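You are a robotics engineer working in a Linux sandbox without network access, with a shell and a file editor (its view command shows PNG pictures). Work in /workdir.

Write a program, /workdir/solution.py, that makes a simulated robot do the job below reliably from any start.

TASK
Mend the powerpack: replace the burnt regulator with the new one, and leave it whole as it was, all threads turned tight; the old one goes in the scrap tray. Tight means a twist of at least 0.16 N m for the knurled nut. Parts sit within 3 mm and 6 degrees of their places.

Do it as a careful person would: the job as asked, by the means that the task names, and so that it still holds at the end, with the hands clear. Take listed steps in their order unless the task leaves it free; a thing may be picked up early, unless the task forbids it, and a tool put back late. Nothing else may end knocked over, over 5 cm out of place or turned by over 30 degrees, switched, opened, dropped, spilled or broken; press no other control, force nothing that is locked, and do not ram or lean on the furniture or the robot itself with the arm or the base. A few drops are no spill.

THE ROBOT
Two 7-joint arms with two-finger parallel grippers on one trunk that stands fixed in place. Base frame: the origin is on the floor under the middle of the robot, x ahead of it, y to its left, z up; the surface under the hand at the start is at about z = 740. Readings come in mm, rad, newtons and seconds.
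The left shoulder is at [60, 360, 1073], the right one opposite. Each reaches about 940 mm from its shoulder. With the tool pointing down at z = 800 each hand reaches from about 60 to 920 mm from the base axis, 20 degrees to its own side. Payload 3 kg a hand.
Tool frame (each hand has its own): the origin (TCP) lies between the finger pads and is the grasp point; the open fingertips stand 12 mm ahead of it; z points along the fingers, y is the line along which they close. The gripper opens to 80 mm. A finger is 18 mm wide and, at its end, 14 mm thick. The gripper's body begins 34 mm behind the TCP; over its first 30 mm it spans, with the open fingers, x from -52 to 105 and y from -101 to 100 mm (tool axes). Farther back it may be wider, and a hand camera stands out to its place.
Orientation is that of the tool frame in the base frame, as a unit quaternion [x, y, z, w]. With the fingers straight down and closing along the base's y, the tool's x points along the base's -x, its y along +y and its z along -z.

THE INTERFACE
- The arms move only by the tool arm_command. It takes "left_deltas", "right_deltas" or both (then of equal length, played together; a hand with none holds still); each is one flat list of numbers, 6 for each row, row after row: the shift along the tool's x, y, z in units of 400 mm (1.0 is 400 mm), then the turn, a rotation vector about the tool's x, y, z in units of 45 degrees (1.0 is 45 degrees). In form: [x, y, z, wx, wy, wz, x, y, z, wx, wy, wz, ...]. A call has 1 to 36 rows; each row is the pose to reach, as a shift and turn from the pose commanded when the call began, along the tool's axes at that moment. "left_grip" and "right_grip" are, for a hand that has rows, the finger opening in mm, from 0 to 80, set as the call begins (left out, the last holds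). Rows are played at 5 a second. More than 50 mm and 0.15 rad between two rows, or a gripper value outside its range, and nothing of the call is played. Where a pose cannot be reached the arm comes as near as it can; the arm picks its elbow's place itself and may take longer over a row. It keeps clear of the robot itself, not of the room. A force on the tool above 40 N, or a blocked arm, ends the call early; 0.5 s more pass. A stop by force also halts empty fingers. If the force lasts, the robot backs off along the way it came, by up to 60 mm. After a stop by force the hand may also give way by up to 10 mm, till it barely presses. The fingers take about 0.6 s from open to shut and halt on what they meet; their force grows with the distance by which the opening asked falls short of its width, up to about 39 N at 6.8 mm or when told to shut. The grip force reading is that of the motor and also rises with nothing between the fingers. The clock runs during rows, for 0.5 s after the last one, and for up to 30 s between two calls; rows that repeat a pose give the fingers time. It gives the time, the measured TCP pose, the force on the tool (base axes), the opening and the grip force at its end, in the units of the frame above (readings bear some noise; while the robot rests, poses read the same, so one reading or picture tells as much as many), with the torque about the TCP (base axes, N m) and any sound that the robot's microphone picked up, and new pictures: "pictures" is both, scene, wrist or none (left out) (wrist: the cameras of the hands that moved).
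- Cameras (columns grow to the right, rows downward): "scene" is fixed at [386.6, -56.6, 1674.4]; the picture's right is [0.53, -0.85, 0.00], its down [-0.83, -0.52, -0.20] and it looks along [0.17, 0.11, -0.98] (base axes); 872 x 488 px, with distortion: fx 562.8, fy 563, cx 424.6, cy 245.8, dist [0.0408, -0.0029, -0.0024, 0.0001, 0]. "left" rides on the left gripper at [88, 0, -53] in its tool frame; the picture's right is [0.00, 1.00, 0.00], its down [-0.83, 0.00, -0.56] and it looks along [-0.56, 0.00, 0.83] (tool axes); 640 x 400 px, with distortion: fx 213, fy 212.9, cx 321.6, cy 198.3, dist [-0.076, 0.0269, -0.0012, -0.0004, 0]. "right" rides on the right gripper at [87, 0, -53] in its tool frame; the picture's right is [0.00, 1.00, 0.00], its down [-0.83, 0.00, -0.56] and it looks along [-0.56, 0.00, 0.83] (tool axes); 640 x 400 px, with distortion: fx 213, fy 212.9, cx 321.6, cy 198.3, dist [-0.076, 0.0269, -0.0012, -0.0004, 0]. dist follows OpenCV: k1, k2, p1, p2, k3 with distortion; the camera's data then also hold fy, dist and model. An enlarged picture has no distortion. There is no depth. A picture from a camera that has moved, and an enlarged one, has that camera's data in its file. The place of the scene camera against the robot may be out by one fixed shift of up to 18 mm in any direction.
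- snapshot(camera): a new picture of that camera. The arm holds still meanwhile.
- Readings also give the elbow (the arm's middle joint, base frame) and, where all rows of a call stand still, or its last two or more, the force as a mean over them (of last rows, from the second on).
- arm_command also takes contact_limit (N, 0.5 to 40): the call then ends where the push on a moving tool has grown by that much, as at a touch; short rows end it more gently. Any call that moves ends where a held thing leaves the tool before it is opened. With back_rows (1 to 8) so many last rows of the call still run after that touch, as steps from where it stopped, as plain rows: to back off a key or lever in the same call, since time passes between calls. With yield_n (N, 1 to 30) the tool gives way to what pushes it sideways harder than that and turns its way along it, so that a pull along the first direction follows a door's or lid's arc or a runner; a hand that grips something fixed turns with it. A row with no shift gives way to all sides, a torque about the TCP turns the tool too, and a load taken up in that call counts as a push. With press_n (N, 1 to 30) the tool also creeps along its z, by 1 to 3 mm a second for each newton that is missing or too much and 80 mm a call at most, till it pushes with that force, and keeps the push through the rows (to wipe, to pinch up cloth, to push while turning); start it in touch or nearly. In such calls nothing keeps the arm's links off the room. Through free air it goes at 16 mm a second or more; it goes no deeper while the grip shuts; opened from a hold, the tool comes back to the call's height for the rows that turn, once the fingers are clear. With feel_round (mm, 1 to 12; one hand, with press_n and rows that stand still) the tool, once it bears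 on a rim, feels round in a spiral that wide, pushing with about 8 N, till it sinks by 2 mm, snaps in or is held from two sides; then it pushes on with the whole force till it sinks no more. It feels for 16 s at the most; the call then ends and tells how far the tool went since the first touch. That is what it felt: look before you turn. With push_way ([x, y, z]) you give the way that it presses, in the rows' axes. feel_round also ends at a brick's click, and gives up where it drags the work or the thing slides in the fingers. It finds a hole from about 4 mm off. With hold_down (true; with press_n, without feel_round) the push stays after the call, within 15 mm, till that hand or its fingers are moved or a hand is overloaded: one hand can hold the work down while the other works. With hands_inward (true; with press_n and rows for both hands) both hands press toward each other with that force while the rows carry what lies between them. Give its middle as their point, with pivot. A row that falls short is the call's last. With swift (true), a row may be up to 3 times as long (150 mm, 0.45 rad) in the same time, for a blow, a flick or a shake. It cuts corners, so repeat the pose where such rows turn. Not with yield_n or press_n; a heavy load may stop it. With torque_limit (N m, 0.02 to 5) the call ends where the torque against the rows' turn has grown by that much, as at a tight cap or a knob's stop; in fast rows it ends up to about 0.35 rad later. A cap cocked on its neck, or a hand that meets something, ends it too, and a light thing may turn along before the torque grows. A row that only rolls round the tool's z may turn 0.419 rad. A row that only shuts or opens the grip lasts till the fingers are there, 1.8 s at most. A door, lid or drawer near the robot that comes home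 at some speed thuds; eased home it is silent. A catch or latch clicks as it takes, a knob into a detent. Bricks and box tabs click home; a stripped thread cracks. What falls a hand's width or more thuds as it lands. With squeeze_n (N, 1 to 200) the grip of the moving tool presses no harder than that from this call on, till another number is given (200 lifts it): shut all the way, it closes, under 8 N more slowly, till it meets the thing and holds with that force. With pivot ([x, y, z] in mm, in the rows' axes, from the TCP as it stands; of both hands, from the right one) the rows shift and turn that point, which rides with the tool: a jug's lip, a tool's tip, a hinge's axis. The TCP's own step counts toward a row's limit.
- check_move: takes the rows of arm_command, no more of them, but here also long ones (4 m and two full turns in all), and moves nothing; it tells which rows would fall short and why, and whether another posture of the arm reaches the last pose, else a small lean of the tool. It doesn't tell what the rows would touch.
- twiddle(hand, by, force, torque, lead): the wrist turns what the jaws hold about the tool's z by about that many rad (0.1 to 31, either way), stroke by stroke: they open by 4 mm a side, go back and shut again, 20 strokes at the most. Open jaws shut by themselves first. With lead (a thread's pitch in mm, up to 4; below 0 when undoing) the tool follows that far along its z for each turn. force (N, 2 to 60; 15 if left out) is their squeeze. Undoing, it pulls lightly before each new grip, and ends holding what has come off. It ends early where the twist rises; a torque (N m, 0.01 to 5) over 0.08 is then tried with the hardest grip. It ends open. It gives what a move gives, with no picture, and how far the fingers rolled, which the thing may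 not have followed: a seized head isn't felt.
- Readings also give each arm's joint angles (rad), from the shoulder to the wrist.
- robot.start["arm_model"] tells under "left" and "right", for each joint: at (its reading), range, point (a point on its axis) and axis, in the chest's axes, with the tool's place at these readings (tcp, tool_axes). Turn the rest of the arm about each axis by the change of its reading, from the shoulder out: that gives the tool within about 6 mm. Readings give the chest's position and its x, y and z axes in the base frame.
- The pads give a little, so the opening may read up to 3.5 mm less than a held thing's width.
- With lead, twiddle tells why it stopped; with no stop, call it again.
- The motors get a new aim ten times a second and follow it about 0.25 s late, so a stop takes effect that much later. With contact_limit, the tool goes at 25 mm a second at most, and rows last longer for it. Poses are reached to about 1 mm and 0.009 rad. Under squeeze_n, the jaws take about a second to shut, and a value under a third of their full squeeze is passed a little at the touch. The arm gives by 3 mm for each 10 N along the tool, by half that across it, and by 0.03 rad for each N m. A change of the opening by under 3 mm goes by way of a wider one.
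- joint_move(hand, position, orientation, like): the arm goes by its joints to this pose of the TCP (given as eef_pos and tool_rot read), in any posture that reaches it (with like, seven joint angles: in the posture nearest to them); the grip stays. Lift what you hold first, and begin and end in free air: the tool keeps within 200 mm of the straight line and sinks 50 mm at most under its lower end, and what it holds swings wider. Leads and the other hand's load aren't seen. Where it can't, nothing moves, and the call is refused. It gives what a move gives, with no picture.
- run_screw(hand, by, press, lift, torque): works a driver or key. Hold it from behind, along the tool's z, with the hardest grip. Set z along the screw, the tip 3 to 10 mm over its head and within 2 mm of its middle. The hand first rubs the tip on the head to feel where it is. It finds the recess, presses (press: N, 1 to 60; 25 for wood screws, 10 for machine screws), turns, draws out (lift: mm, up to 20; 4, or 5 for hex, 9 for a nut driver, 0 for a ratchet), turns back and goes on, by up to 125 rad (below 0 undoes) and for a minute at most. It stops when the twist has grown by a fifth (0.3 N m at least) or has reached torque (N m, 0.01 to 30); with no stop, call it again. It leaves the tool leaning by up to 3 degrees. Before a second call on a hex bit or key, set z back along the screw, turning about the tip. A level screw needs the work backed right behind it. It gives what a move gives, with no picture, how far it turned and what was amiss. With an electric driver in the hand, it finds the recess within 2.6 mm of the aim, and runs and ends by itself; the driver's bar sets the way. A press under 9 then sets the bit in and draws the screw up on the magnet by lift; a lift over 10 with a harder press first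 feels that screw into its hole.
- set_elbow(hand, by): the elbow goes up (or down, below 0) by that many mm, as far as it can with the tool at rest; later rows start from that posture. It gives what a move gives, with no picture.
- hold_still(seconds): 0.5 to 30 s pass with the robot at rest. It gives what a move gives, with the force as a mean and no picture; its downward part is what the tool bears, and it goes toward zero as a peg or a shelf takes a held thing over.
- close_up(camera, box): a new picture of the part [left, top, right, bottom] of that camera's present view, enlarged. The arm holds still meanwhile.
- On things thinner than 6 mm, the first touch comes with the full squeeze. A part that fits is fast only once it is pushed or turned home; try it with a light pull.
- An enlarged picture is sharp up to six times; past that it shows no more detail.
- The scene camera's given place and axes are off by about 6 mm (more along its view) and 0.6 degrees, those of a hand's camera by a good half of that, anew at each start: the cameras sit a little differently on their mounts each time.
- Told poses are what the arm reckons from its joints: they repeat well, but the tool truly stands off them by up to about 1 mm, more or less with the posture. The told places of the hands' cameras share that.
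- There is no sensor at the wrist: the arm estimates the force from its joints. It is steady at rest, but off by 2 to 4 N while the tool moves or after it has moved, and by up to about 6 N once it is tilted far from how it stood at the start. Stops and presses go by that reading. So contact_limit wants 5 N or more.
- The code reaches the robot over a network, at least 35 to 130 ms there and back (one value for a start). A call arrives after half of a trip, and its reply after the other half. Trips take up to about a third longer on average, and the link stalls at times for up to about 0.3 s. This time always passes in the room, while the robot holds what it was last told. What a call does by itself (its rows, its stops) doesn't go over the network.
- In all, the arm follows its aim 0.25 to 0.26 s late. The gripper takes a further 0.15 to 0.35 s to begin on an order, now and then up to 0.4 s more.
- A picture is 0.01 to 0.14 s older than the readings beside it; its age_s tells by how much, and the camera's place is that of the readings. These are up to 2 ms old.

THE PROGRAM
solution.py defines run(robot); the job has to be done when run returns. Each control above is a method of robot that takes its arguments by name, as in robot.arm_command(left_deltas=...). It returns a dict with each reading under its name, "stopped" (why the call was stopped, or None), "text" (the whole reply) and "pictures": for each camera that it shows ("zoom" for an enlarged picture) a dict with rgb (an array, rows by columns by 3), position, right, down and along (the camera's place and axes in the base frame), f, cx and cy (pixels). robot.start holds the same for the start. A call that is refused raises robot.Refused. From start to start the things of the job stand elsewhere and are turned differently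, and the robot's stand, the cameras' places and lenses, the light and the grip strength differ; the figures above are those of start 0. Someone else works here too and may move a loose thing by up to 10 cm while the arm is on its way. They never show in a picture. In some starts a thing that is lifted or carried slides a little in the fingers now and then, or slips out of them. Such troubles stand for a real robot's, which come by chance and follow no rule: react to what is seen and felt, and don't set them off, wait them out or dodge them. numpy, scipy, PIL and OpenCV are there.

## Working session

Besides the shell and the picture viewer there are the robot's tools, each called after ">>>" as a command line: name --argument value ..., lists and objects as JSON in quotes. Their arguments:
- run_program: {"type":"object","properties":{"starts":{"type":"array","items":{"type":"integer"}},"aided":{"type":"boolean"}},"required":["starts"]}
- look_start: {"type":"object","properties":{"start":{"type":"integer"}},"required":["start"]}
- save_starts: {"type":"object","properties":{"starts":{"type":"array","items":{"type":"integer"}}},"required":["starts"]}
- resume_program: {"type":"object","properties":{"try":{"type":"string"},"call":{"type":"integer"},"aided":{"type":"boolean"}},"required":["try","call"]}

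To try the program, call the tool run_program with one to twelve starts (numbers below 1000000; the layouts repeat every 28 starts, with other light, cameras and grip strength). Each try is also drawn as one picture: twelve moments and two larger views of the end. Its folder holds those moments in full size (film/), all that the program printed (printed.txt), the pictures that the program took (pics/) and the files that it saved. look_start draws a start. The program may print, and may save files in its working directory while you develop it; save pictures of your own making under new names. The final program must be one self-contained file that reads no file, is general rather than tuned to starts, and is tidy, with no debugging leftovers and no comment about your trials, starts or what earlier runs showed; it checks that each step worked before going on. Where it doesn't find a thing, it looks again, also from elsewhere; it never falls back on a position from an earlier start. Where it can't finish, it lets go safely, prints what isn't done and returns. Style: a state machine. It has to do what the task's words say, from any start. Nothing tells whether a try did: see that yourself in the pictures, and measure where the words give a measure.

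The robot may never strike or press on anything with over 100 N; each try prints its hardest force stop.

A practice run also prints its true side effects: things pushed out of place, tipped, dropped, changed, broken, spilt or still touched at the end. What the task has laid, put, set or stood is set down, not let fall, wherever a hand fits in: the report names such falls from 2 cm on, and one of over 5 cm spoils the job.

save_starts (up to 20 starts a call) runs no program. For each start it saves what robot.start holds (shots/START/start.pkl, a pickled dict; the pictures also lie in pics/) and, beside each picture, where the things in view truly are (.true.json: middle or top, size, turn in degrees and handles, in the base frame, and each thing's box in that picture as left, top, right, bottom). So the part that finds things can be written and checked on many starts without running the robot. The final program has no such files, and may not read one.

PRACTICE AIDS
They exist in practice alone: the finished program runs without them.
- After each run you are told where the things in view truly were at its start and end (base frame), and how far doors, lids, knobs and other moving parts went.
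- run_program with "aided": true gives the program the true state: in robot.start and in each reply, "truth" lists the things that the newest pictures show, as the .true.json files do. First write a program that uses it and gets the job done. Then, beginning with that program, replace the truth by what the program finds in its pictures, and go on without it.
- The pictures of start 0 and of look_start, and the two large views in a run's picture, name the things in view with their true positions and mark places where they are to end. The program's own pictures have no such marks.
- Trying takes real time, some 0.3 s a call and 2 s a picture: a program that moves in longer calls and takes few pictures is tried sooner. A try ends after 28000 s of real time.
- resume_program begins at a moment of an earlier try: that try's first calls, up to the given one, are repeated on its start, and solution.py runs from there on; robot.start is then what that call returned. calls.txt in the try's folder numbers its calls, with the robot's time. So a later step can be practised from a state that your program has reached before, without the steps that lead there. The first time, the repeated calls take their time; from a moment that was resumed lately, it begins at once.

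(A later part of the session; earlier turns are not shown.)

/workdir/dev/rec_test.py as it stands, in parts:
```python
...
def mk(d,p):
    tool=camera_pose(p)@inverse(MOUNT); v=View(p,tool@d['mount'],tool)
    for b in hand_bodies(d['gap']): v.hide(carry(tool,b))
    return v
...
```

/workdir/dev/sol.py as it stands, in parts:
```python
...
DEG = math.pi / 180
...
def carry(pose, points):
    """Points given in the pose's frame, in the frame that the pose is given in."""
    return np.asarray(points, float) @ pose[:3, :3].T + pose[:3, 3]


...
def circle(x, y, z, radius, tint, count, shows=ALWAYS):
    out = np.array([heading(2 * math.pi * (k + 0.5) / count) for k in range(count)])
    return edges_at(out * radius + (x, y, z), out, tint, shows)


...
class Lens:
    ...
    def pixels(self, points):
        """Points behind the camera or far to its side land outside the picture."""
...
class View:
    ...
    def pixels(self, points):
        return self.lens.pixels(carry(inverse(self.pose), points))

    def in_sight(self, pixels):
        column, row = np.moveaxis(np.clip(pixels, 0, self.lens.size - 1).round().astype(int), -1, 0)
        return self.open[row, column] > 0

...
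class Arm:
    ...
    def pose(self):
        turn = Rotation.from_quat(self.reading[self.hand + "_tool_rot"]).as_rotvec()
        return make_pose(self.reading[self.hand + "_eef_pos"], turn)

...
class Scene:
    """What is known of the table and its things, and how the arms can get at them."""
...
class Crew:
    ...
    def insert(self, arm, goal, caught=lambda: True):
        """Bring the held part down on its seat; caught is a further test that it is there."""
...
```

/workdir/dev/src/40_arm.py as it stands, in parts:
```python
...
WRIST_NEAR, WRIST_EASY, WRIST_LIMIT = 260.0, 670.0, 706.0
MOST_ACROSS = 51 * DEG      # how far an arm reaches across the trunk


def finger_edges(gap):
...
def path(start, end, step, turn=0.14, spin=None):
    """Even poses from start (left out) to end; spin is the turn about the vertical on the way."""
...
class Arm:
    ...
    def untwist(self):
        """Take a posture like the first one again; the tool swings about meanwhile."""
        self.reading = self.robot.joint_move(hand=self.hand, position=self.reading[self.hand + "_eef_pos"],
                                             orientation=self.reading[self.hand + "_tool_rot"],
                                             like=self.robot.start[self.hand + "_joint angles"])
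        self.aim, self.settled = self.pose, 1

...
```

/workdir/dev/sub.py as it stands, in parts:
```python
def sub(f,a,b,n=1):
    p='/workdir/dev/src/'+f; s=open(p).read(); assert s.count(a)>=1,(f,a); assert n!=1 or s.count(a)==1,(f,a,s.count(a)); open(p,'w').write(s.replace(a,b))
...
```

```bash
cd /workdir; cat dev/src/70_job.py; cat dev/build.py; cat dev/ex_test.py
```

```text
# ---------------------------------------------------------------- the job

TIGHT = 0.3             # N m: the twist to which the nut is turned, well over what counts as tight
LEAST_TIGHT = 0.2       # and what will do where the fingers slip before that
LAST_NIP = 15 * DEG     # a further turn, which makes up for the doubt in the twist's reading
MOST_SETBACKS = 9       # in any one state


class State(Enum):
    """The steps of the job, in their order."""
    SURVEY = "find the table and the things on it"
    MAKE_ROOM = "draw the pack off the wall if the hands need the room"
    UNDO_NUT = "undo the nut and lay it aside"
    LIFT_COVER = "lay the cover aside"
    LIFT_SINK = "lay the heat sink aside"
    SCRAP_OLD = "put the burnt regulator in the scrap tray"
    FIT_NEW = "seat the new regulator"
    FIT_SINK = "seat the heat sink"
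    FIT_COVER = "seat the cover"
    START_NUT = "start the nut on its thread"
    TIGHTEN_NUT = "turn the nut tight"
    PUT_BACK = "put the pack back where it stood"
    WITHDRAW = "take the hands clear"
    DONE = "nothing"

    def onward(self):
        """This state and those after it."""
        states = list(State)
        return states[states.index(self):]


class Job(Crew):
    """One method for each state; it ends well or raises a Setback."""

    def __init__(self, robot):
        super().__init__(robot)
        self.home = None        # the pose that the pack was drawn away from

    def survey(self):
        scene = self.scene
        unsure = [arm for arm in self.arms if not arm.calibrate()]
        views = {arm: arm.snapshot() for arm in self.arms}
        scene.table = Table.find(views.values()) or Table.find([self.overview()])
        if scene.table is None:
            raise Setback("the table is not in sight")
        for arm in unsure:
            self.travel(arm, scene.lookout(arm, 0))
            arm.calibrate()
        for thing in (scene.cover, scene.new, scene.tray):
            self.find(thing, None if any(arm.parked for arm in self.arms) else views)

    def make_room(self):
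        home = self.scene.base.pose if self.home is None else self.home
        goal = self.scene.roomier_place(home)
        if goal is not None:
            self.home = home
            self.move_pack(goal, 6)

    def undo_nut(self):
        scene, nut = self.scene, self.scene.nut
        self.make_ready(nut)
        if not nut.seated:
            self.lay_aside(nut, scene.nut_spots)
            return
        arm, sweep = self.reach_for_nut(undoing=True)
        while True:
            self.stroke(arm, -sweep, HARDEST if scene.undone < 0.3 else FIRM, 0.4)
            if scene.undone > THREAD_TURNS - 1.5 and self.nut_is_free(arm):
                break
            if scene.undone > 3 * THREAD_TURNS:
                raise Setback("the nut does not come off")
            self.swing_back(arm, sweep)
        scene.undone = THREAD_TURNS
        hold = tool_down((0, 0, nut.handle[1]), 0)
        nut.pose = arm.aim @ inverse(hold)
        self.take(nut, Grasp(arm, hold, arm.gap))
        self.lay(arm, scene.resting_place(arm, scene.nut_spots(nut)))

    def lift_cover(self):
        self.lay_aside(self.scene.cover, self.scene.table_spots)

    def lift_sink(self):
        self.lay_aside(self.scene.sink, self.scene.table_spots)

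    def scrap_old(self):
        scene, old, tray = self.scene, self.scene.old, self.scene.tray
        self.locate(tray)
        self.locate(old)
        # One that has slipped into the tray is set down anew only where that is easy.
        easy = tilt_of(old.pose) < TOPPLED and any(grasp.cost < BRUSH_COST for grasp in scene.takes(old))
        if easy or not scene.in_tray(old):
            self.make_ready(old)
            arm, goal = self.fetch(old, scene.tray_spots, lambda grasp: True)
            goal = inverse(tray.pose) @ goal
            self.travel(arm, self.above(arm, tray.pose @ goal @ inverse(arm.held)))
            self.watch(arm, tray, 12)
            self.lay(arm, tray.pose @ goal)
            self.watch(arm, tray, 4)
        if not scene.in_tray(old):
            raise Setback("the burnt regulator is not in the tray")
        scene.things.remove(old)

    def fit_new(self):
        self.fit(self.scene.new)

    def fit_sink(self):
        self.fit(self.scene.sink)

    def fit_cover(self):
        self.fit(self.scene.cover)

    def start_nut(self):
        scene, nut = self.scene, self.scene.nut
        self.make_ready(nut)
        if nut.seated:
            # It has slipped on to its stud, and may sit cocked there.
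            self.undo_nut()
        scene.undone = THREAD_TURNS
        strokes = self.strokes()
        arm, goal = self.fetch(nut, scene.seat_spots, lambda grasp: grasp.arm is strokes.arm and not grasp.lean)
        sweep = strokes.last - strokes.first

        def takes_thread():
            arm.roll(sweep, 0.14, press_n=4, free=False)
            if arm.holds() and not self.nut_is_free(arm):
                return True
            arm.roll(-sweep, free=False)
            return False

        self.insert(arm, spun(goal, strokes.last - yaw_of(goal @ inverse(arm.held))), takes_thread)
        nut.seated, scene.undone = True, THREAD_TURNS - sweep / math.tau
        self.release(arm)

    def tighten_nut(self):
        scene = self.scene
        arm, sweep = self.reach_for_nut(undoing=False)
        while scene.undone > 0:
            turned = self.stroke(arm, min(sweep, math.tau * scene.undone + 0.1), FIRM, 0.3, 0.25)
            self.swing_back(arm, -turned)
            if turned < 0.1:
                break
        self.twist_home(arm, sweep)

    def put_back(self):
        if self.home is not None:
            self.move_pack(self.home, 1.5)
            if self.scene.strokes().arm:
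                self.twist_home(*self.reach_for_nut(undoing=False))

    def withdraw(self):
        for arm in self.arms:
            if self.scene.table and not arm.parked:
                self.park(arm)

    # ------------------------------------------------------------ what the states share

    def lay_aside(self, part, spots):
        self.make_ready(part)
        if not self.scene.on_table(part):
            self.lay(*self.fetch(part, spots, is_upright))

    def fit(self, part):
        scene = self.scene
        self.make_ready(part)
        if part.seated:
            return
        arm, goal = self.fetch(part, scene.seat_spots, is_upright)
        self.insert(arm, goal)
        part.pose, part.fallen = goal, True
        self.release(arm)
        self.watch(arm, part, 3)
        scene.settle(part)
        if not part.seated:
            raise Setback(f"the {part.name} is not on its seat")

    def move_pack(self, goal, within):
        """Carry the closed pack by its nut, just off the table, till it stands that near the goal."""
        scene, nut = self.scene, self.scene.nut
        while np.linalg.norm(offset(scene.base.pose, goal) * (1, 1, 0, 0, 0, 40)) > within:
            grasp = scene.pack_grasp(goal)
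            arm = grasp.arm
            self.reach_for(nut, grasp)
            self.grip(arm, nut, grasp.width, HARDEST)
            start, end = arm.aim, goal @ inverse(scene.base.pose) @ arm.aim
            self.must(arm, arm.rise(12, 2, free=False), "lifting the pack")
            arm.play(path(arm.aim, shifted(end, UP * 12), 4, 0.03), free=False)
            arm.rise(start[2, 3] - 5 - arm.aim[2, 3], 1.5, contact_limit=10, free=False)
            scene.note(scene.cover, arm.pose @ inverse(start) @ scene.cover.pose)
            self.release(arm)
            self.watch(arm, scene.cover, 8)
            within += 1.5

    # ------------------------------------------------------------ the nut on its stud

    def strokes(self):
        strokes = self.scene.strokes()
        if strokes.arm is None:
            raise Setback("no hand can turn the nut where the pack stands")
        return strokes

    def reach_for_nut(self, undoing):
        """Bring the open fingers round the nut, ready for a stroke; gives the arm and its sweep."""
        nut, strokes = self.scene.nut, self.strokes()
        nut.pose = self.scene.seat_of(nut)
        hold = tool_down((0, 0, nut.handle[1]), (strokes.first if undoing else strokes.last) - yaw_of(nut.pose))
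        self.reach_for(nut, Grasp(strokes.arm, hold, nut.handle[3]))
        return strokes.arm, strokes.last - strokes.first

    def stroke(self, arm, angle, squeeze, turn, torque=None):
        """Grip the nut and turn it in rows of that turn, up to the torque; gives how far it went."""
        self.grip(arm, self.scene.nut, self.scene.nut.handle[3], squeeze)
        before = arm.aim
        arm.roll(angle, turn, free=False, **({"torque_limit": torque} if torque else {}))
        turned = offset(before, arm.aim)[5]
        self.scene.undone -= turned / math.tau
        return turned

    def swing_back(self, arm, angle):
        """Open the fingers, turn them back round the nut and follow it along its thread."""
        scene, nut = self.scene, self.scene.nut
        arm.set_fingers(NUT_OPENING)
        self.must(arm, arm.roll(angle), "turning back")
        place = (*nut.pose[:2, 3], scene.seat_of(nut)[2, 3] + nut.handle[1])
        self.must(arm, arm.move(tool_down(place, yaw_of(arm.aim))), "at the nut")

    @staticmethod
    def nut_is_free(arm):
        """Pull lightly at the gripped nut; a free one stays raised."""
        before = arm.pose[2, 3]
        arm.rise(2.2, free=False)
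        if arm.pose[2, 3] - before > 1.3:
            return True
        arm.rise(-2.2, free=False)
        return False

    def twist_home(self, arm, sweep):
        """Turn the nut slowly with the hardest grip, till three times running the twist rises to tight."""
        sweep, twist, stops = min(sweep, 60 * DEG), TIGHT, 0
        for _ in range(20):
            turned = self.stroke(arm, sweep, HARDEST, 0.04, twist)
            stops = stops + 1 if "torque" in (arm.reading["stopped"] or "") else 0
            self.swing_back(arm, -turned)
            if stops == 3:
                self.swing_back(arm, -self.stroke(arm, LAST_NIP, HARDEST, 0.04, twist + 0.15))
                self.scene.undone = 0
                self.release(arm)
                return
            if not stops and self.scene.undone < -0.25:
                twist = max(twist - 0.04, LEAST_TIGHT)
        raise Setback("the nut does not get tight")


def run(robot):
    job, state, setbacks = Job(robot), State.SURVEY, 0
    while state is not State.DONE and setbacks <= MOST_SETBACKS + 2:
        try:
            if setbacks:
                job.let_go()
            if setbacks >= MOST_SETBACKS:
                job.withdraw()
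                break
            if setbacks >= 2:
                job.review()
            getattr(job, state.name.lower())()
            state, setbacks = state.onward()[1], 0
        except (Setback, robot.Refused) as setback:
            print(f"Setback while trying to {state.value}: {setback}.")
            setbacks += 1
    if state is State.DONE:
        print("The powerpack is mended.")
    else:
        print("Not done:", "; ".join(step.value for step in state.onward()[:-1]) + ".")
import glob,sys
src=''.join(open(f).read() for f in sorted(glob.glob('/workdir/dev/src/*.py')))
open('/workdir/dev/sol.py','w').write(src)
if len(sys.argv)>1:
    open('/workdir/solution.py','w').write(src+''.join(open('/workdir/dev/'+a+'.py').read() for a in sys.argv[1:] if a!='clean'))
import sys; sys.path.insert(0,'/workdir/dev')
from rec_test import *
def ex(f):
    d=pickle.load(open(f,'rb')); sc=Scene([]); th={t.name:t for t in sc.things}[d['thing']]
    t=d['truth'][th.name]; c=np.array(t['centre']); v=mk(d,d['pic']); t0=time.time()
    b=recognise(v,th,d['pose']); u=carry(d['pose'],th.middle)-v.pose[:3,3]; u/=np.linalg.norm(u)
    img=d['pic']['rgb'][...,::-1].copy(); sh,n,_,fo,good=v.find_edges(th.solid,b.pose,0.5); good=good>.025
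    for a,g in zip(v.pixels(carry(b.pose,th.solid.at[sh])),good): cv2.circle(img,tuple(a.round().astype(int)),3,(0,255,0) if g else (0,0,255),-1)
    cv2.putText(img,f[14:-4],(4,24),0,0.8,(0,255,255),2)
    return dict(f=f,name=th.name,ray=np.linalg.norm(np.cross(c-v.pose[:3,3],u)),err=np.linalg.norm(carry(b.pose,th.middle)-c),tilt=tilt_of(b.pose)/DEG,true=t['tilt'],share=b.share,shown=b.shown,merit=b.merit,img=cv2.resize(img,(400,250)),t=time.time()-t0,col=np.round(lookup(v.colours,v.pixels(c[None]))[0],2))
if __name__=='__main__':
    R=Pool(2).map(ex,sorted(glob.glob(sys.argv[1])))
    for r in R:
        if r['ray']<25 or r['share']>.55: print(r['f'][5:-4],r['name'][:6],'ray %.0f err %.0f tilt %.0f/%d share %.2f/%d merit %.0f %.1fs'%tuple(r[k] for k in('ray','err','tilt','true','share','shown','merit','t')),r['col'] if r['ray']<25 else 'FALSE')
    print(len(R),'pictures')
    ims=[r['img'] for r in R if r['ray']<25 or r['share']>.6][:16]
    while len(ims)%4: ims.append(ims[0]*0)
    if ims: cv2.imwrite('view/m.png',np.vstack([np.hstack(ims[k:k+4]) for k in range(0,len(ims),4)]))
```

```bash
cd /workdir; python3 dev/ex_test.py 'runs/032_start169/ex_*.pkl'; cat dev/rec_test.py; cat dev/hook.py; cat dev/tips.py
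```

```text
032_start169/ex_1036 heat s ray 309 err 314 tilt 85/90 share 0.56/52 merit 3 1.8s FALSE
032_start169/ex_1044 heat s ray 202 err 277 tilt 24/90 share 0.60/40 merit 6 1.7s FALSE
032_start169/ex_1109 heat s ray 198 err 259 tilt 156/90 share 0.63/83 merit 15 2.2s FALSE
032_start169/ex_163 knurle ray 1 err 2 tilt 53/90 share 0.53/55 merit 6 1.1s [ 0.27  0.11 -1.61]
032_start169/ex_166 knurle ray 176 err 185 tilt 124/90 share 0.57/14 merit 2 0.4s FALSE
032_start169/ex_185 knurle ray 90 err 127 tilt 67/90 share 0.57/21 merit -2 0.8s FALSE
032_start169/ex_187 knurle ray 125 err 138 tilt 148/90 share 0.73/11 merit 0 0.5s FALSE
032_start169/ex_308 heat s ray 88 err 196 tilt 22/90 share 0.68/25 merit 4 1.5s FALSE
032_start169/ex_309 heat s ray 277 err 356 tilt 21/90 share 0.56/32 merit -1 1.6s FALSE
032_start169/ex_320 heat s ray 3 err 18 tilt 92/90 share 0.60/42 merit 8 1.6s [ 0.12  0.01 -1.55]
032_start169/ex_352 heat s ray 9 err 17 tilt 90/90 share 0.32/50 merit -7 2.1s [ 0.11  0.05 -0.14]
032_start169/ex_466 heat s ray 341 err 446 tilt 157/90 share 0.88/26 merit 12 1.7s FALSE
032_start169/ex_467 heat s ray 341 err 431 tilt 160/90 share 0.69/26 merit 6 2.1s FALSE
032_start169/ex_469 heat s ray 317 err 317 tilt 88/90 share 0.82/38 merit 12 1.7s FALSE
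032_start169/ex_471 heat s ray 165 err 178 tilt 161/90 share 0.67/43 merit 6 1.5s FALSE
032_start169/ex_514 heat s ray 89 err 195 tilt 21/90 share 0.72/25 merit 4 1.7s FALSE
032_start169/ex_516 heat s ray 245 err 290 tilt 23/90 share 0.68/34 merit 8 1.9s FALSE
032_start169/ex_527 heat s ray 202 err 281 tilt 23/90 share 0.56/39 merit 5 1.5s FALSE
032_start169/ex_535 heat s ray 18 err 16 tilt 12/90 share 0.38/48 merit -2 1.7s [ 0.16  0.05 -0.26]
032_start169/ex_538 heat s ray 261 err 326 tilt 4/90 share 0.62/42 merit 7 1.5s FALSE
032_start169/ex_539 heat s ray 263 err 354 tilt 179/90 share 0.57/42 merit 6 1.7s FALSE
032_start169/ex_582 heat s ray 86 err 190 tilt 160/90 share 0.57/30 merit 2 1.5s FALSE
032_start169/ex_595 heat s ray 202 err 277 tilt 21/90 share 0.59/39 merit 5 1.6s FALSE
032_start169/ex_633 heat s ray 198 err 260 tilt 156/90 share 0.61/83 merit 14 1.9s FALSE
032_start169/ex_674 heat s ray 232 err 240 tilt 2/90 share 0.65/52 merit 13 1.6s FALSE
032_start169/ex_676 heat s ray 227 err 226 tilt 154/90 share 0.55/47 merit 7 1.8s FALSE
032_start169/ex_679 heat s ray 100 err 145 tilt 155/90 share 0.58/31 merit 6 2.9s FALSE
032_start169/ex_722 heat s ray 89 err 196 tilt 160/90 share 0.67/24 merit 4 1.5s FALSE
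032_start169/ex_724 heat s ray 245 err 285 tilt 25/90 share 0.65/31 merit 6 1.5s FALSE
032_start169/ex_732 heat s ray 198 err 263 tilt 157/90 share 0.58/83 merit 11 1.7s FALSE
032_start169/ex_734 heat s ray 202 err 277 tilt 26/90 share 0.59/39 merit 6 1.7s FALSE
032_start169/ex_746 heat s ray 163 err 314 tilt 88/90 share 0.65/46 merit 9 2.0s FALSE
032_start169/ex_761 heat s ray 246 err 333 tilt 31/90 share 0.57/40 merit 1 1.5s FALSE
032_start169/ex_799 heat s ray 306 err 336 tilt 95/90 share 0.57/42 merit 5 1.8s FALSE
032_start169/ex_865 heat s ray 198 err 257 tilt 155/90 share 0.57/83 merit 11 1.8s FALSE
032_start169/ex_866 heat s ray 202 err 278 tilt 26/90 share 0.56/39 merit 5 1.6s FALSE
032_start169/ex_995 heat s ray 312 err 316 tilt 89/90 share 0.56/52 merit 3 1.4s FALSE
589 pictures
import sys; sys.path.insert(0,'/workdir/dev')
import pickle,glob,time
from multiprocessing import Pool
from sol import *
cv2.setNumThreads(1)
def mk(d,p):
    tool=camera_pose(p)@inverse(MOUNT); v=View(p,tool@d['mount'],tool)
    for b in hand_bodies(d['gap']): v.hide(carry(tool,b))
    return v
def one(f):
    d=pickle.load(open(f,'rb')); sc=Scene([]); th={t.name:t for t in sc.things}[d['thing']]
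    if th.solid is None: return None
    t=d['truth'][th.name]; c=np.array(t['centre']); table=Table(*d['table'])
    wide,zoom=mk(d,d['wide']),mk(d,d['pic']); [setattr(x,'pose',d['poses'][x.name][0]) or setattr(x,'lost',d['poses'][x.name][2]) for x in sc.things]; th.seated=False; th.fallen=True; t0=time.time()
    found=[(s,g) for foot in sc.heights(th) for s,g in sightings(wide,th,table,foot,sc.others(th))]
    found.sort(key=lambda x:-x[0]); cam=wide.pose[:3,3]
    def ray(g):
        u=carry(g,UP*th.size[2]/2)-cam; u/=np.linalg.norm(u); return np.linalg.norm(np.cross(c-cam,u))
    near=[(k,s,g) for k,(s,g) in enumerate(found) if ray(g)<25]
    if not near: return dict(f=f,name=th.name,tilt=t['tilt'],msg='NOSIGHT '+str([(round(s,2),round(ray(g))) for s,g in found])+' inner %.2f'%wide.likeness(th.patches[0].colour,c+box_points(spaced(8,2),spaced(8,2),[0])).mean(),ok=False,dist=np.linalg.norm(c-cam),insight=bool(wide.in_sight(wide.pixels(c))))
    fits=[recognise(zoom,th,g) for k,s,g in near]; b=max(fits,key=lambda x:x.merit)
    e=carry(b.pose,UP*th.size[2]/2)-c; tl=tilt_of(b.pose)/DEG
    ok=abs(tl-t['tilt'])<15 and np.linalg.norm(e)<12 and b.share>=.5
    img=d['pic']['rgb'][...,::-1].copy(); sh,n,_,fo,good=zoom.find_edges(th.solid,b.pose,0.5); good=good>.025
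    for a,g in zip(zoom.pixels(carry(b.pose,th.solid.at[sh])),good): cv2.circle(img,tuple(a.round().astype(int)),3,(0,255,0) if g else (0,0,255),-1)
    cv2.putText(img,f[14:-4],(4,24),0,0.8,(0,255,255),2)
    return dict(f=f,name=th.name,tilt=t['tilt'],ok=ok,dist=np.linalg.norm(c-cam),img=cv2.resize(img,(400,250)),insight=True,share=b.share,
      msg='rank %d score %.2f ray %.0f | tilt %.0f err %s %d/%d | %s %.1fs'%(near[0][0],near[0][1],ray(near[0][2]),tl,np.round(e),b.matched,b.shown,[(round(x.merit),round(tilt_of(x.pose)/DEG)) for x in fits],time.time()-t0))
if __name__=='__main__':
    fs=sorted(glob.glob('runs/0[2-9]*/fall_'+(sys.argv[1] if len(sys.argv)>1 else '')+'*.pkl'))
    R=[r for r in Pool(2).map(one,fs) if r and r['insight']]
    for n in sorted({r['name'] for r in R}):
        for up in (True,False):
            for close in (True,False):
                q=[r for r in R if r['name']==n and (r['tilt']<6)==up and (r['dist']<235)==close]
                print(n,'upright' if up else 'toppled','close' if close else 'far',sum(r['ok'] for r in q),'/',len(q),'share',np.round(np.percentile([r['share'] for r in q if r['ok']] or [0],[0,10,50]),2))
    bad=[r for r in R if not r['ok']]
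    for r in bad[:40]: print(r['f'][14:-4],r['tilt'],'d%.0f'%r['dist'],r['msg'])
    ims=[r['img'] for r in (bad if len(sys.argv)<3 else [r for r in R if r['tilt']>6][::int(sys.argv[2])]) if 'img' in r][:16]
    while len(ims)%4: ims.append(ims[0]*0)
    if ims: cv2.imwrite('view/m.png',np.vstack([np.hstack(ims[k:k+4]) for k in range(0,len(ims),4)]))


# ================================================================ dev hook
import time as _time, pickle as _pickle, traceback as _tb
_log = None
_truth = {}
_now = dict(clock=0.0, n=0, job=None)
_NAMES = {"cover": "powerpack cover"}
def _say(*a):
    _log.write("%6.1f #%d " % (_now["clock"], _now["n"]) + " ".join(str(x) for x in a) + "\n"); _log.flush()
def _r(v, n=1): return "[" + " ".join("%.*f" % (n, x) for x in np.ravel(v)) + "]"
def _true(thing):
    t = _truth.get(_NAMES.get(thing.name, thing.name))
    if t is None or "centre" not in t: return None
    return flat_pose(*t["centre"][:2], t["foot_top_z"][0], t["yaw"] * DEG), t["tilt"]
def _err(thing, pose):
    if _now["job"] and thing not in _now["job"].scene.things and pose is not None and thing.name in _truth:
        return "MID %s tilt %.1f/%s" % (_r(carry(pose, thing.middle) - _truth[thing.name]["centre"]), tilt_of(pose) / DEG, _truth[thing.name]["tilt"])
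    t = _true(thing)
    if t is None or pose is None: return ""
    return "ERR %s yaw %.1f tilt %.1f/%s" % (_r(pose[:3, 3] - t[0][:3, 3]), 0 if thing.round else wrap(yaw_of(pose) - yaw_of(t[0])) / DEG, tilt_of(pose) / DEG, t[1])
class _Robot:
    def __init__(s, robot): s._r = robot; s.start = robot.start; s.Refused = robot.Refused
    def __getattr__(s, name):
        def call(**kw):
            try: r = getattr(s._r, name)(**kw)
            except s.Refused as e:
                _say("REFUSED", name, e); raise
            _now["n"] += 1; _now["clock"] = r.get("clock", _now["clock"])
            t = r.get("truth")
            if t is not None:
                for x in (t["things"] if isinstance(t, dict) else t):
                    o = _truth.get(x["name"])
                    if o and "centre" in x and np.linalg.norm(np.subtract(o["centre"], x["centre"])) > 6 and "MAKE_ROOM" != _now.get("state") != "PUT_BACK" and not any(a.load and _NAMES.get(a.load.name, a.load.name) == x["name"] for a in _now["job"].arms):
                        _say("   TRUTH moved", x["name"], o["centre"], o["yaw"], "->", x["centre"], x["yaw"], x["tilt"])
                    _truth[x["name"]] = x
            if name in ("close_up", "snapshot"):
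                _now["pic"] = list(r["pictures"].values())[0]
            elif name == "arm_command":
                h = "left" if "left_deltas" in kw else "right"
                q = Rotation.from_quat(r[h + "_tool_rot"]).as_matrix(); tab = _now["job"].scene.table
                extra = [x for x in r["text"].split("\n") if x and not x.startswith(("left", "right", "chest", "clock", "stopped", "truth"))]
                _say(" ", h[0], len(kw[h + "_deltas"]) // 6, {k: v for k, v in kw.items() if "deltas" not in k}, _r(r[h + "_eef_pos"]), "yaw %.0f" % (math.atan2(q[1, 0], q[0, 0]) / DEG),
                     "F", _r(r[h + "_wrist_force"]), "Tz %.2f" % r[h + "_ft_torque"][2], "gap", r[h + "_finger_gap"], r[h + "_gripper_force"], "J" + _r(r[h + "_joint angles"]), "E" + _r(r[h + "_elbow"], 0),
                     "ELBOW %.0f" % tab.to_wall(np.array(r[h + "_elbow"])) if tab and tab.to_wall(np.array(r[h + "_elbow"])) < 165 else "",
                     "STOP " + r["stopped"][:90] if r["stopped"] else "", str(extra)[:200] if extra else "")
            else: _say(" ", name.upper(), kw["hand"], _r(r[kw["hand"] + "_eef_pos"]), "J" + _r(r[kw["hand"] + "_joint angles"]), "E" + _r(r[kw["hand"] + "_elbow"], 0), r["stopped"] or "", [x for x in r["text"].split("\n") if x and not x.startswith(("left", "right", "chest", "clock", "stopped", "truth"))])
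            return r
        return call
def _wrap(cls, name, before=None, after=None):
    f = getattr(cls, name)
    def g(self, *a, **k):
        if before: before(self, *a, **k)
        r = f(self, *a, **k)
        if after: after(r, self, *a, **k)
        return r
    setattr(cls, name, g)
def _bf(r, self, *a, **k): _now["fit"] = r
_match = match
def match(*a, **k):
    _now["fit"] = _match(*a, **k); return _now["fit"]
_wrap(View, "best_fit", after=_bf)
def _keep(tag, **k):
    _pickle.dump(dict(pic=_now["pic"], truth=dict(_truth), **k), open("%s_%03d.pkl" % (tag, _now["n"]), "wb"))
def _gl(r, self, arm, thing, pose, doubt, *a, **k):
    f = _now["fit"]
    _say("glance", thing.name, "share %.2f/%d" % (f.share, f.shown), "NONE" if r is None else "", "m%.0f" % f.merit, "step", _r(f.pose[:3, 3] - pose[:3, 3]), "%.1f" % (wrap(yaw_of(f.pose) - yaw_of(pose)) / DEG), _err(thing, f.pose), "load" if arm.load else "",
         "REL " + _r(offset(self.scene.seat_of(thing), f.pose) * [1, 1, 1, 57, 57, 57], 2) if thing.seat and self.scene.base.pose is not None and np.linalg.norm(offset(self.scene.seat_of(thing), f.pose)[:3]) < 5 and thing is not self.scene.anchor() else "")
    if f.share < 0.62: _keep("gl", thing=thing.name, pose=pose, mount=arm.mount, gap=arm.gap, doubt=doubt)
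_wrap(Crew, "glance", after=_gl)
_check = Crew.check_load
def _cl(self, arm):
    h = arm.held
    try: return _check(self, arm)
    finally:
        f = _now["fit"]; o = offset(inverse(h), inverse(arm.held))
        _say("load", arm.load.name, "share %.2f/%d" % (f.share, f.shown), "step", _r(arm.held[:3, 3] - h[:3, 3]), _r(o[3:] / DEG), _err(arm.load, arm.pose @ arm.held))
        if f.share < 0.62: _keep("ld", thing=arm.load.name, held=h, mount=arm.mount, gap=arm.gap)
Crew.check_load = _cl
_td = Crew.touch_down
def _td2(arm, goal, *a):
    r = _td(arm, goal, *a); _say("lower", arm.load.name, "height %.1f" % r, "off", _r(offset(goal, arm.pose @ arm.held) * [1, 1, 1, 57, 57, 57])); return r
Crew.touch_down = staticmethod(_td2)
_wrap(Crew, "spot", after=lambda r, s, views, thing: _say("spot", thing.name, *["%.2f/%.0f%s" % (f.share, f.merit, _r(f.pose[:3, 3], 0)) for f in r], _err(thing, r[-1].pose) if r else "NOTHING"))
_wrap(Arm, "calibrate", after=lambda r, s: _say("calibrate", s.hand, r, "share %.2f" % _now["fit"].share, _r(offset(MOUNT, s.mount)[:3], 2)))
_wrap(Scene, "plan", after=lambda p, s, thing, *a: _say("plan", thing.name, p.grasp.arm.hand, "turn %.0f lean %.0f skew %.0f" % (yaw_of(p.grasp.hold) / DEG, p.grasp.lean / DEG, p.grasp.skew / DEG), "cost %.0f" % p.cost, "RELAY" if p.relay else "", _r(p.goal[:3, 3], 0)))
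def _ex(r, self, arm, thing, pose):
    t = _truth.get(thing.name)
    _say("examine", thing.name, None if r is None else "share %.2f/%d merit %.0f tilt %.0f at %s" % (r.share, r.shown, r.merit, tilt_of(r.pose) / DEG, _r(carry(r.pose, thing.middle))), "TRUE %s %s" % (t["tilt"], t["centre"]) if t else "")
    if r is None or not t or abs(tilt_of(r.pose) / DEG - t["tilt"]) > 12: _keep("ex", thing=thing.name, pose=pose, mount=arm.mount, gap=arm.gap)
_wrap(Crew, "examine", after=_ex)
_wrap(Scene, "tipping", after=lambda p, s, thing, top: _say("TIP", thing.name, _r(thing.size), p.grasp.arm.hand, "turn %.0f lean %.0f by %.0f left %.0f cost %.0f" % (yaw_of(p.grasp.hold) / DEG, p.grasp.lean / DEG, tilt_of(p.goal) / DEG, math.acos(np.clip(p.goal[2, :3] @ top, -1, 1)) / DEG, p.cost), _r(p.goal[:3, 3], 0)))
_wrap(Scene, "roomier_place", after=lambda p, s, h: _say("roomier", None if p is None else _r(offset(h, p) * [1, 1, 1, 57, 57, 57], 0)))
for _s in State:
    if _s is not State.DONE: _wrap(Job, _s.name.lower(), before=lambda self, _s=_s: _now.update(state=_s.name) or _say("=====", _s.name, "turns %.2f" % self.scene.undone, "real %.0f" % (_time.time() - _now["t0"])))
_wrap(Job, "__init__", after=lambda r, self, robot: _now.update(job=self))
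_Setback_init = Setback.__init__
def _si(self, *a):
    _say("!!!!! SETBACK", *a); _Setback_init(self, *a)
Setback.__init__ = _si
_run = run
def run(robot):
    global _log
    _log = open("log.txt", "w"); _now["t0"] = _time.time()
    for x in (lambda t: t["things"] if isinstance(t, dict) else t)(robot.start.get("truth") or []): _truth[x["name"]] = x
    try: _run(_Robot(robot))
    except Exception:
        _say(_tb.format_exc()); raise
    _say("END real %.0f" % (_time.time() - _now["t0"]))


import random as _random
def _topple(job, part, times):
    scene = job.scene
    for k in range(times):
        job.locate(part)
        lying, top = part.as_it_lies(); scene.settle(lying)
        plan = scene.tipping(lying, -top)
        part.lost = part.fallen = True
        job.reach_for(lying, plan.grasp); job.take(lying, plan.grasp); job.set_down(plan.grasp.arm, plan.goal)
        plan.grasp.arm.snapshot(); _say("TOPPLED", _truth[part.name]); print("TOPPLED", part.name, _truth[part.name]["tilt"])
    job.locate(part)

def _after(name, parts):
    f = getattr(Job, name); done = []
    def g(self):
        f(self)
        if not done and _now.get("state") == name.upper():
            done.append(1)
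            for part in parts(self.scene):
                try: _topple(self, part, 2)
                except Setback as e: print("TOPPLE FAILED", e); self.let_go()
    setattr(Job, name, g)
_after("undo_nut", lambda s: [s.nut])
_after("lift_sink", lambda s: [s.sink, s.new])
```

```bash
cd /workdir; python3 - <<'E'
import sys; sys.path.insert(0,'/workdir/dev')
from sub import *
sub('40_arm.py','''        """Take a posture like the first one again; the tool swings about meanwhile."""
        self.reading = self.robot.joint_move(hand=self.hand, position=self.reading[self.hand + "_eef_pos"],
                                             orientation=self.reading[self.hand + "_tool_rot"],
                                             like=self.robot.start[self.hand + "_joint angles"])
''','''        """Take a plain posture with the elbow up; the tool swings about meanwhile."""
        self.reading = self.robot.joint_move(hand=self.hand, position=self.reading[self.hand + "_eef_pos"],
                                             orientation=self.reading[self.hand + "_tool_rot"], like=ELBOW_UP)
''')
sub('40_arm.py','''MOST_ACROSS = 51 * DEG      # how far an arm reaches across the trunk
''','''MOST_ACROSS = 51 * DEG      # how far an arm reaches across the trunk
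ELBOW_UP = [0, 0, 0, 2.4, 0, 1, 0]
''')
E
cat dev/sub.py; grep -n "JOINT_MOVE\|SET_ELBOW" runs/03[12]*/log.txt | cut -c1-200 | head -60
```

```text
def sub(f,a,b,n=1):
    p='/workdir/dev/src/'+f; s=open(p).read(); assert s.count(a)>=1,(f,a); assert n!=1 or s.count(a)==1,(f,a,s.count(a)); open(p,'w').write(s.replace(a,b))
def between(f,a,b,new):
    p='/workdir/dev/src/'+f; s=open(p).read(); i=s.index(a); j=s.index(b,i) if b else len(s); open(p,'w').write(s[:i]+new+s[j:])
runs/032_start143/log.txt:116: 149.4 #107   SET_ELBOW right [684.7 -365.9 849.9] J[-0.3 0.7 0.3 1.6 -0.3 1.2 -3.1] E[327 -403 1256]  []
runs/032_start143/log.txt:313: 434.9 #288   JOINT_MOVE right [558.6 -411.7 980.2] J[-0.6 -0.0 0.5 2.3 0.0 0.8 -0.0] E[137 -365 1390]  []
runs/032_start143/log.txt:774:1112.4 #718   SET_ELBOW right [703.4 -437.9 852.4] J[-0.6 0.6 0.4 1.9 0.4 0.7 -1.8] E[283 -474 1282]  []
runs/032_start149/log.txt:225: 293.2 #204   SET_ELBOW right [569.6 -329.3 852.2] J[-0.5 0.4 0.5 2.3 0.6 0.7 -2.2] E[235 -420 1342]  []
runs/032_start149/log.txt:295: 382.5 #266   SET_ELBOW right [744.5 -413.5 853.4] J[-0.2 0.7 0.1 1.7 -0.1 0.8 -0.0] E[321 -398 1265]  []
runs/032_start149/log.txt:400: 526.1 #354   JOINT_MOVE right [546.5 -357.4 979.5] J[0.7 -0.1 -0.7 2.4 -0.1 0.8 0.1] E[124 -377 1393]  ['stops so far: 2']
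runs/032_start149/log.txt:442: 582.1 #388   SET_ELBOW right [611.1 -326.0 851.8] J[-0.3 0.7 0.5 1.7 -0.3 1.3 -3.0] E[311 -410 1276]  ['stops so far: 2']
runs/032_start149/log.txt:458: 603.9 #401   SET_ELBOW right [610.7 -326.6 852.4] J[-0.3 0.7 0.4 1.7 -0.2 1.3 -3.0] E[310 -404 1279]  ['stops so far: 2']
runs/032_start149/log.txt:474: 625.6 #414   SET_ELBOW right [610.6 -326.7 852.6] J[-0.1 0.6 0.1 1.7 -0.1 1.3 -3.1] E[308 -366 1285]  ['stops so far: 2']
runs/032_start162/log.txt:506: 629.5 #463   JOINT_MOVE right [640.5 58.0 980.1] J[0.6 0.6 0.0 1.4 0.0 1.1 -0.0] E[261 -215 1286]  []
runs/032_start170/log.txt:122: 166.7 #114   JOINT_MOVE right [671.0 17.9 979.7] J[0.5 0.6 0.0 1.4 -0.0 1.1 0.0] E[274 -231 1284]  []
runs/032_start170/log.txt:385: 499.8 #355   JOINT_MOVE right [671.8 16.0 980.2] J[0.5 0.6 0.0 1.4 -0.0 1.1 0.0] E[274 -231 1284]  []
runs/032_start170/log.txt:1075:1503.7 #999   JOINT_MOVE left [679.8 23.2 979.6] J[0.5 0.6 -0.0 1.5 0.0 1.1 -0.0] E[270 244 1294]  []
runs/032_start170/log.txt:1172:1638.3 #1090   JOINT_MOVE left [680.5 22.0 979.1] J[0.5 0.6 -0.0 1.5 0.0 1.1 -0.0] E[271 243 1293]  []
runs/032_start170/log.txt:1314:1831.7 #1219   JOINT_MOVE right [670.9 16.7 981.3] J[0.5 0.6 0.0 1.4 -0.0 1.1 0.0] E[274 -232 1284]  []
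runs/032_start181/log.txt:140: 184.8 #127   JOINT_MOVE right [605.9 92.3 979.2] J[0.8 0.6 -0.1 1.5 0.1 1.1 -0.0] E[242 -196 1290]  []
```

```bash
cd /workdir; cat > /tmp/v.py <<'E'
import sys; sys.path.insert(0,'/workdir/dev')
from rec_test import *
ims=[]
for f in sorted(glob.glob('runs/032_start169/ex_*.pkl'),key=lambda f:int(f.split('_')[-1][:-4])):
    d=pickle.load(open(f,'rb'))
    if d['thing']!='heat sink': continue
    sc=Scene([]); th=sc.sink; t=d['truth'][th.name]; c=np.array(t['centre']); v=mk(d,d['pic'])
    px=v.pixels(c)
    if not v.in_sight(px): continue
    u=carry(d['pose'],th.middle)-v.pose[:3,3]; u/=np.linalg.norm(u)
    ray=np.linalg.norm(np.cross(c-v.pose[:3,3],u))
    print(f,'ray %.0f'%ray,'dist %.0f'%np.linalg.norm(c-v.pose[:3,3]),np.round(carry(d['pose'],th.middle)-c),t['yaw'])
    img=d['pic']['rgb'][...,::-1].copy(); cv2.circle(img,tuple(px.round().astype(int)),4,(0,0,255),-1); cv2.putText(img,f[-8:-4],(4,24),0,0.8,(0,255,255),2)
    ims.append((ray,cv2.resize(img,(480,300))))
ims=[i for r,i in sorted(ims,key=lambda x:x[0])][:9]
while len(ims)%3: ims.append(ims[0]*0)
cv2.imwrite('view/m.png',np.vstack([np.hstack(ims[k:k+3]) for k in range(0,len(ims),3)]))
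E
python3 /tmp/v.py | head -40
```

```text
runs/032_start169/ex_320.pkl ray 3 dist 276 [  5.   2. -15.] -132.0
runs/032_start169/ex_352.pkl ray 9 dist 165 [  0.   1. -18.] -132.0
runs/032_start169/ex_535.pkl ray 18 dist 546 [ -5. -13. -15.] -132.0
runs/032_start169/ex_540.pkl ray 62 dist 546 [  13. -100.   22.] -132.0
runs/032_start169/ex_654.pkl ray 53 dist 492 [ -1.  89. -15.] -132.0
runs/032_start169/ex_698.pkl ray 55 dist 493 [ 19. 108. -15.] -132.0
runs/032_start169/ex_928.pkl ray 55 dist 494 [ 19. 108. -15.] -132.0
runs/032_start169/ex_967.pkl ray 55 dist 494 [ 19. 108. -15.] -132.0
runs/032_start169/ex_1131.pkl ray 54 dist 494 [  8.  97. -15.] -132.0
```

View /workdir/view/m.png

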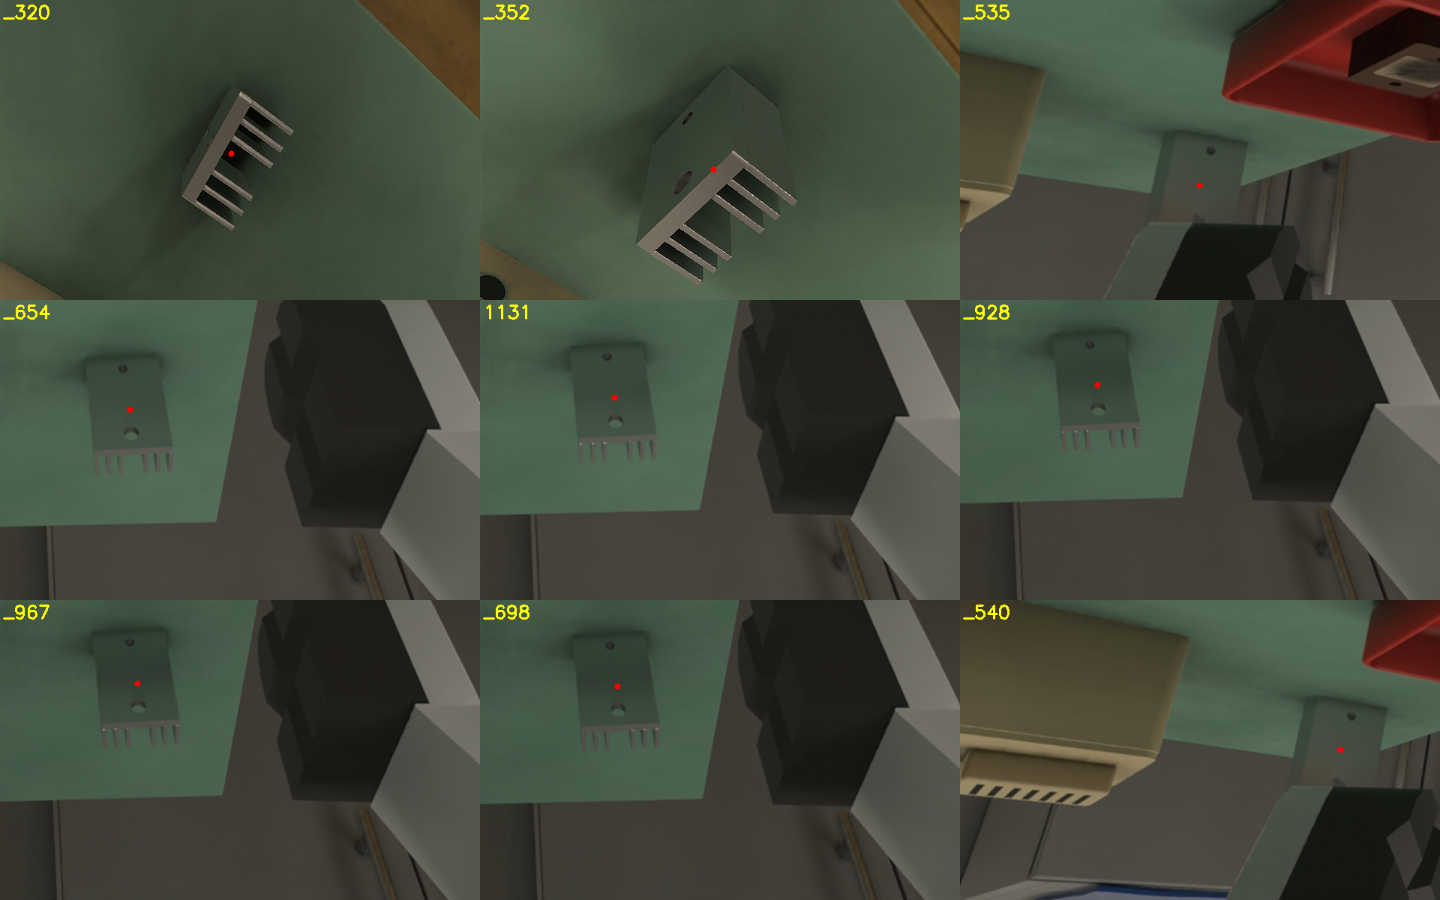

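```bash
cd /workdir; grep -n "examine heat\|spot heat\|TOPPLED\|SETBACK" runs/032_start169/log.txt | sed -n 1,60p | cut -c1-190
```

```text
152: 196.2 #143 TOPPLED {'name': 'knurled nut', 'centre': [455.0, -64.0, 752.0], 'size': [24.0, 24.0, 15.0], 'yaw': 165.0, 'tilt': 90, 'foot_top_z': [737.0, 767.0]}
238: 284.8 #227 TOPPLED {'name': 'knurled nut', 'centre': [447.0, -80.0, 747.0], 'size': [24.0, 24.0, 15.0], 'yaw': 105.0, 'tilt': 180, 'foot_top_z': [740.0, 755.0]}
305: 364.2 #286 TOPPLED {'name': 'heat sink', 'centre': [651.0, 274.0, 766.0], 'size': [52.0, 38.0, 22.0], 'yaw': -132.0, 'tilt': 90, 'foot_top_z': [740.0, 792.0]}
306: 364.2 #288 examine heat sink None TRUE 90 [651.0, 274.0, 766.0]
307: 364.2 #289 examine heat sink None TRUE 90 [651.0, 274.0, 766.0]
308: 364.2 #290 examine heat sink None TRUE 90 [651.0, 274.0, 766.0]
309: 364.2 #291 examine heat sink None TRUE 90 [651.0, 274.0, 766.0]
310: 364.2 #292 examine heat sink share 0.77/22 merit 6 tilt 93 at [651.2 275.4 748.1] TRUE 90 [651.0, 274.0, 766.0]
311: 364.2 #293 examine heat sink None TRUE 90 [651.0, 274.0, 766.0]
312: 364.2 #294 examine heat sink None TRUE 90 [651.0, 274.0, 766.0]
313: 364.2 #294 spot heat sink 0.77/6[659 284 749] ERR [7.5 9.5 8.8] yaw -165.7 tilt 93.4/90
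315: 379.9 #297 examine heat sink None TRUE 90 [651.0, 274.0, 766.0]
316: 379.9 #298 examine heat sink None TRUE 90 [651.0, 274.0, 766.0]
317: 379.9 #299 examine heat sink None TRUE 90 [651.0, 274.0, 766.0]
318: 379.9 #300 examine heat sink None TRUE 90 [651.0, 274.0, 766.0]
319: 379.9 #301 examine heat sink None TRUE 90 [651.0, 274.0, 766.0]
320: 379.9 #302 examine heat sink None TRUE 90 [651.0, 274.0, 766.0]
321: 379.9 #303 examine heat sink None TRUE 90 [651.0, 274.0, 766.0]
322: 379.9 #303 spot heat sink NOTHING
324: 395.6 #306 examine heat sink None TRUE 90 [651.0, 274.0, 766.0]
325: 395.6 #307 examine heat sink None TRUE 90 [651.0, 274.0, 766.0]
326: 395.6 #308 examine heat sink share 0.68/25 merit 4 tilt 22 at [837.5 331.2 751.2] TRUE 90 [651.0, 274.0, 766.0]
327: 395.6 #309 examine heat sink None TRUE 90 [651.0, 274.0, 766.0]
328: 395.6 #310 examine heat sink None TRUE 90 [651.0, 274.0, 766.0]
329: 395.6 #311 examine heat sink None TRUE 90 [651.0, 274.0, 766.0]
330: 395.6 #312 examine heat sink None TRUE 90 [651.0, 274.0, 766.0]
331: 395.6 #312 spot heat sink 0.68/4[835 328 741] ERR [183.9 53.9 1.1] yaw 161.7 tilt 22.4/90
333: 410.8 #315 examine heat sink None TRUE 90 [651.0, 274.0, 766.0]
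334: 410.8 #316 examine heat sink None TRUE 90 [651.0, 274.0, 766.0]
335: 410.8 #317 examine heat sink None TRUE 90 [651.0, 274.0, 766.0]
336: 410.8 #318 examine heat sink None TRUE 90 [651.0, 274.0, 766.0]
337: 410.8 #319 examine heat sink None TRUE 90 [651.0, 274.0, 766.0]
338: 410.8 #320 examine heat sink None TRUE 90 [651.0, 274.0, 766.0]
339: 410.8 #321 examine heat sink None TRUE 90 [651.0, 274.0, 766.0]
340: 410.8 #321 spot heat sink NOTHING
343: 431.0 #325 examine heat sink None TRUE 90 [651.0, 274.0, 766.0]
344: 431.0 #326 examine heat sink None TRUE 90 [651.0, 274.0, 766.0]
345: 431.0 #327 examine heat sink None TRUE 90 [651.0, 274.0, 766.0]
346: 431.0 #328 examine heat sink None TRUE 90 [651.0, 274.0, 766.0]
347: 431.0 #329 examine heat sink None TRUE 90 [651.0, 274.0, 766.0]
348: 431.0 #330 examine heat sink None TRUE 90 [651.0, 274.0, 766.0]
349: 431.0 #331 examine heat sink None TRUE 90 [651.0, 274.0, 766.0]
350: 431.0 #331 spot heat sink NOTHING
352: 444.7 #334 examine heat sink None TRUE 90 [651.0, 274.0, 766.0]
353: 444.7 #335 examine heat sink None TRUE 90 [651.0, 274.0, 766.0]
354: 444.7 #336 examine heat sink None TRUE 90 [651.0, 274.0, 766.0]
355: 444.7 #337 examine heat sink None TRUE 90 [651.0, 274.0, 766.0]
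356: 444.7 #338 examine heat sink None TRUE 90 [651.0, 274.0, 766.0]
357: 444.7 #339 examine heat sink None TRUE 90 [651.0, 274.0, 766.0]
358: 444.7 #340 examine heat sink None TRUE 90 [651.0, 274.0, 766.0]
359: 444.7 #340 spot heat sink NOTHING
361: 458.1 #343 examine heat sink None TRUE 90 [651.0, 274.0, 766.0]
362: 458.1 #344 examine heat sink None TRUE 90 [651.0, 274.0, 766.0]
363: 458.1 #345 examine heat sink None TRUE 90 [651.0, 274.0, 766.0]
364: 458.1 #346 examine heat sink None TRUE 90 [651.0, 274.0, 766.0]
365: 458.1 #347 examine heat sink None TRUE 90 [651.0, 274.0, 766.0]
366: 458.1 #348 examine heat sink None TRUE 90 [651.0, 274.0, 766.0]
367: 458.1 #349 examine heat sink None TRUE 90 [651.0, 274.0, 766.0]
368: 458.1 #349 spot heat sink NOTHING
371: 478.6 #352 examine heat sink None TRUE 90 [651.0, 274.0, 766.0]
```

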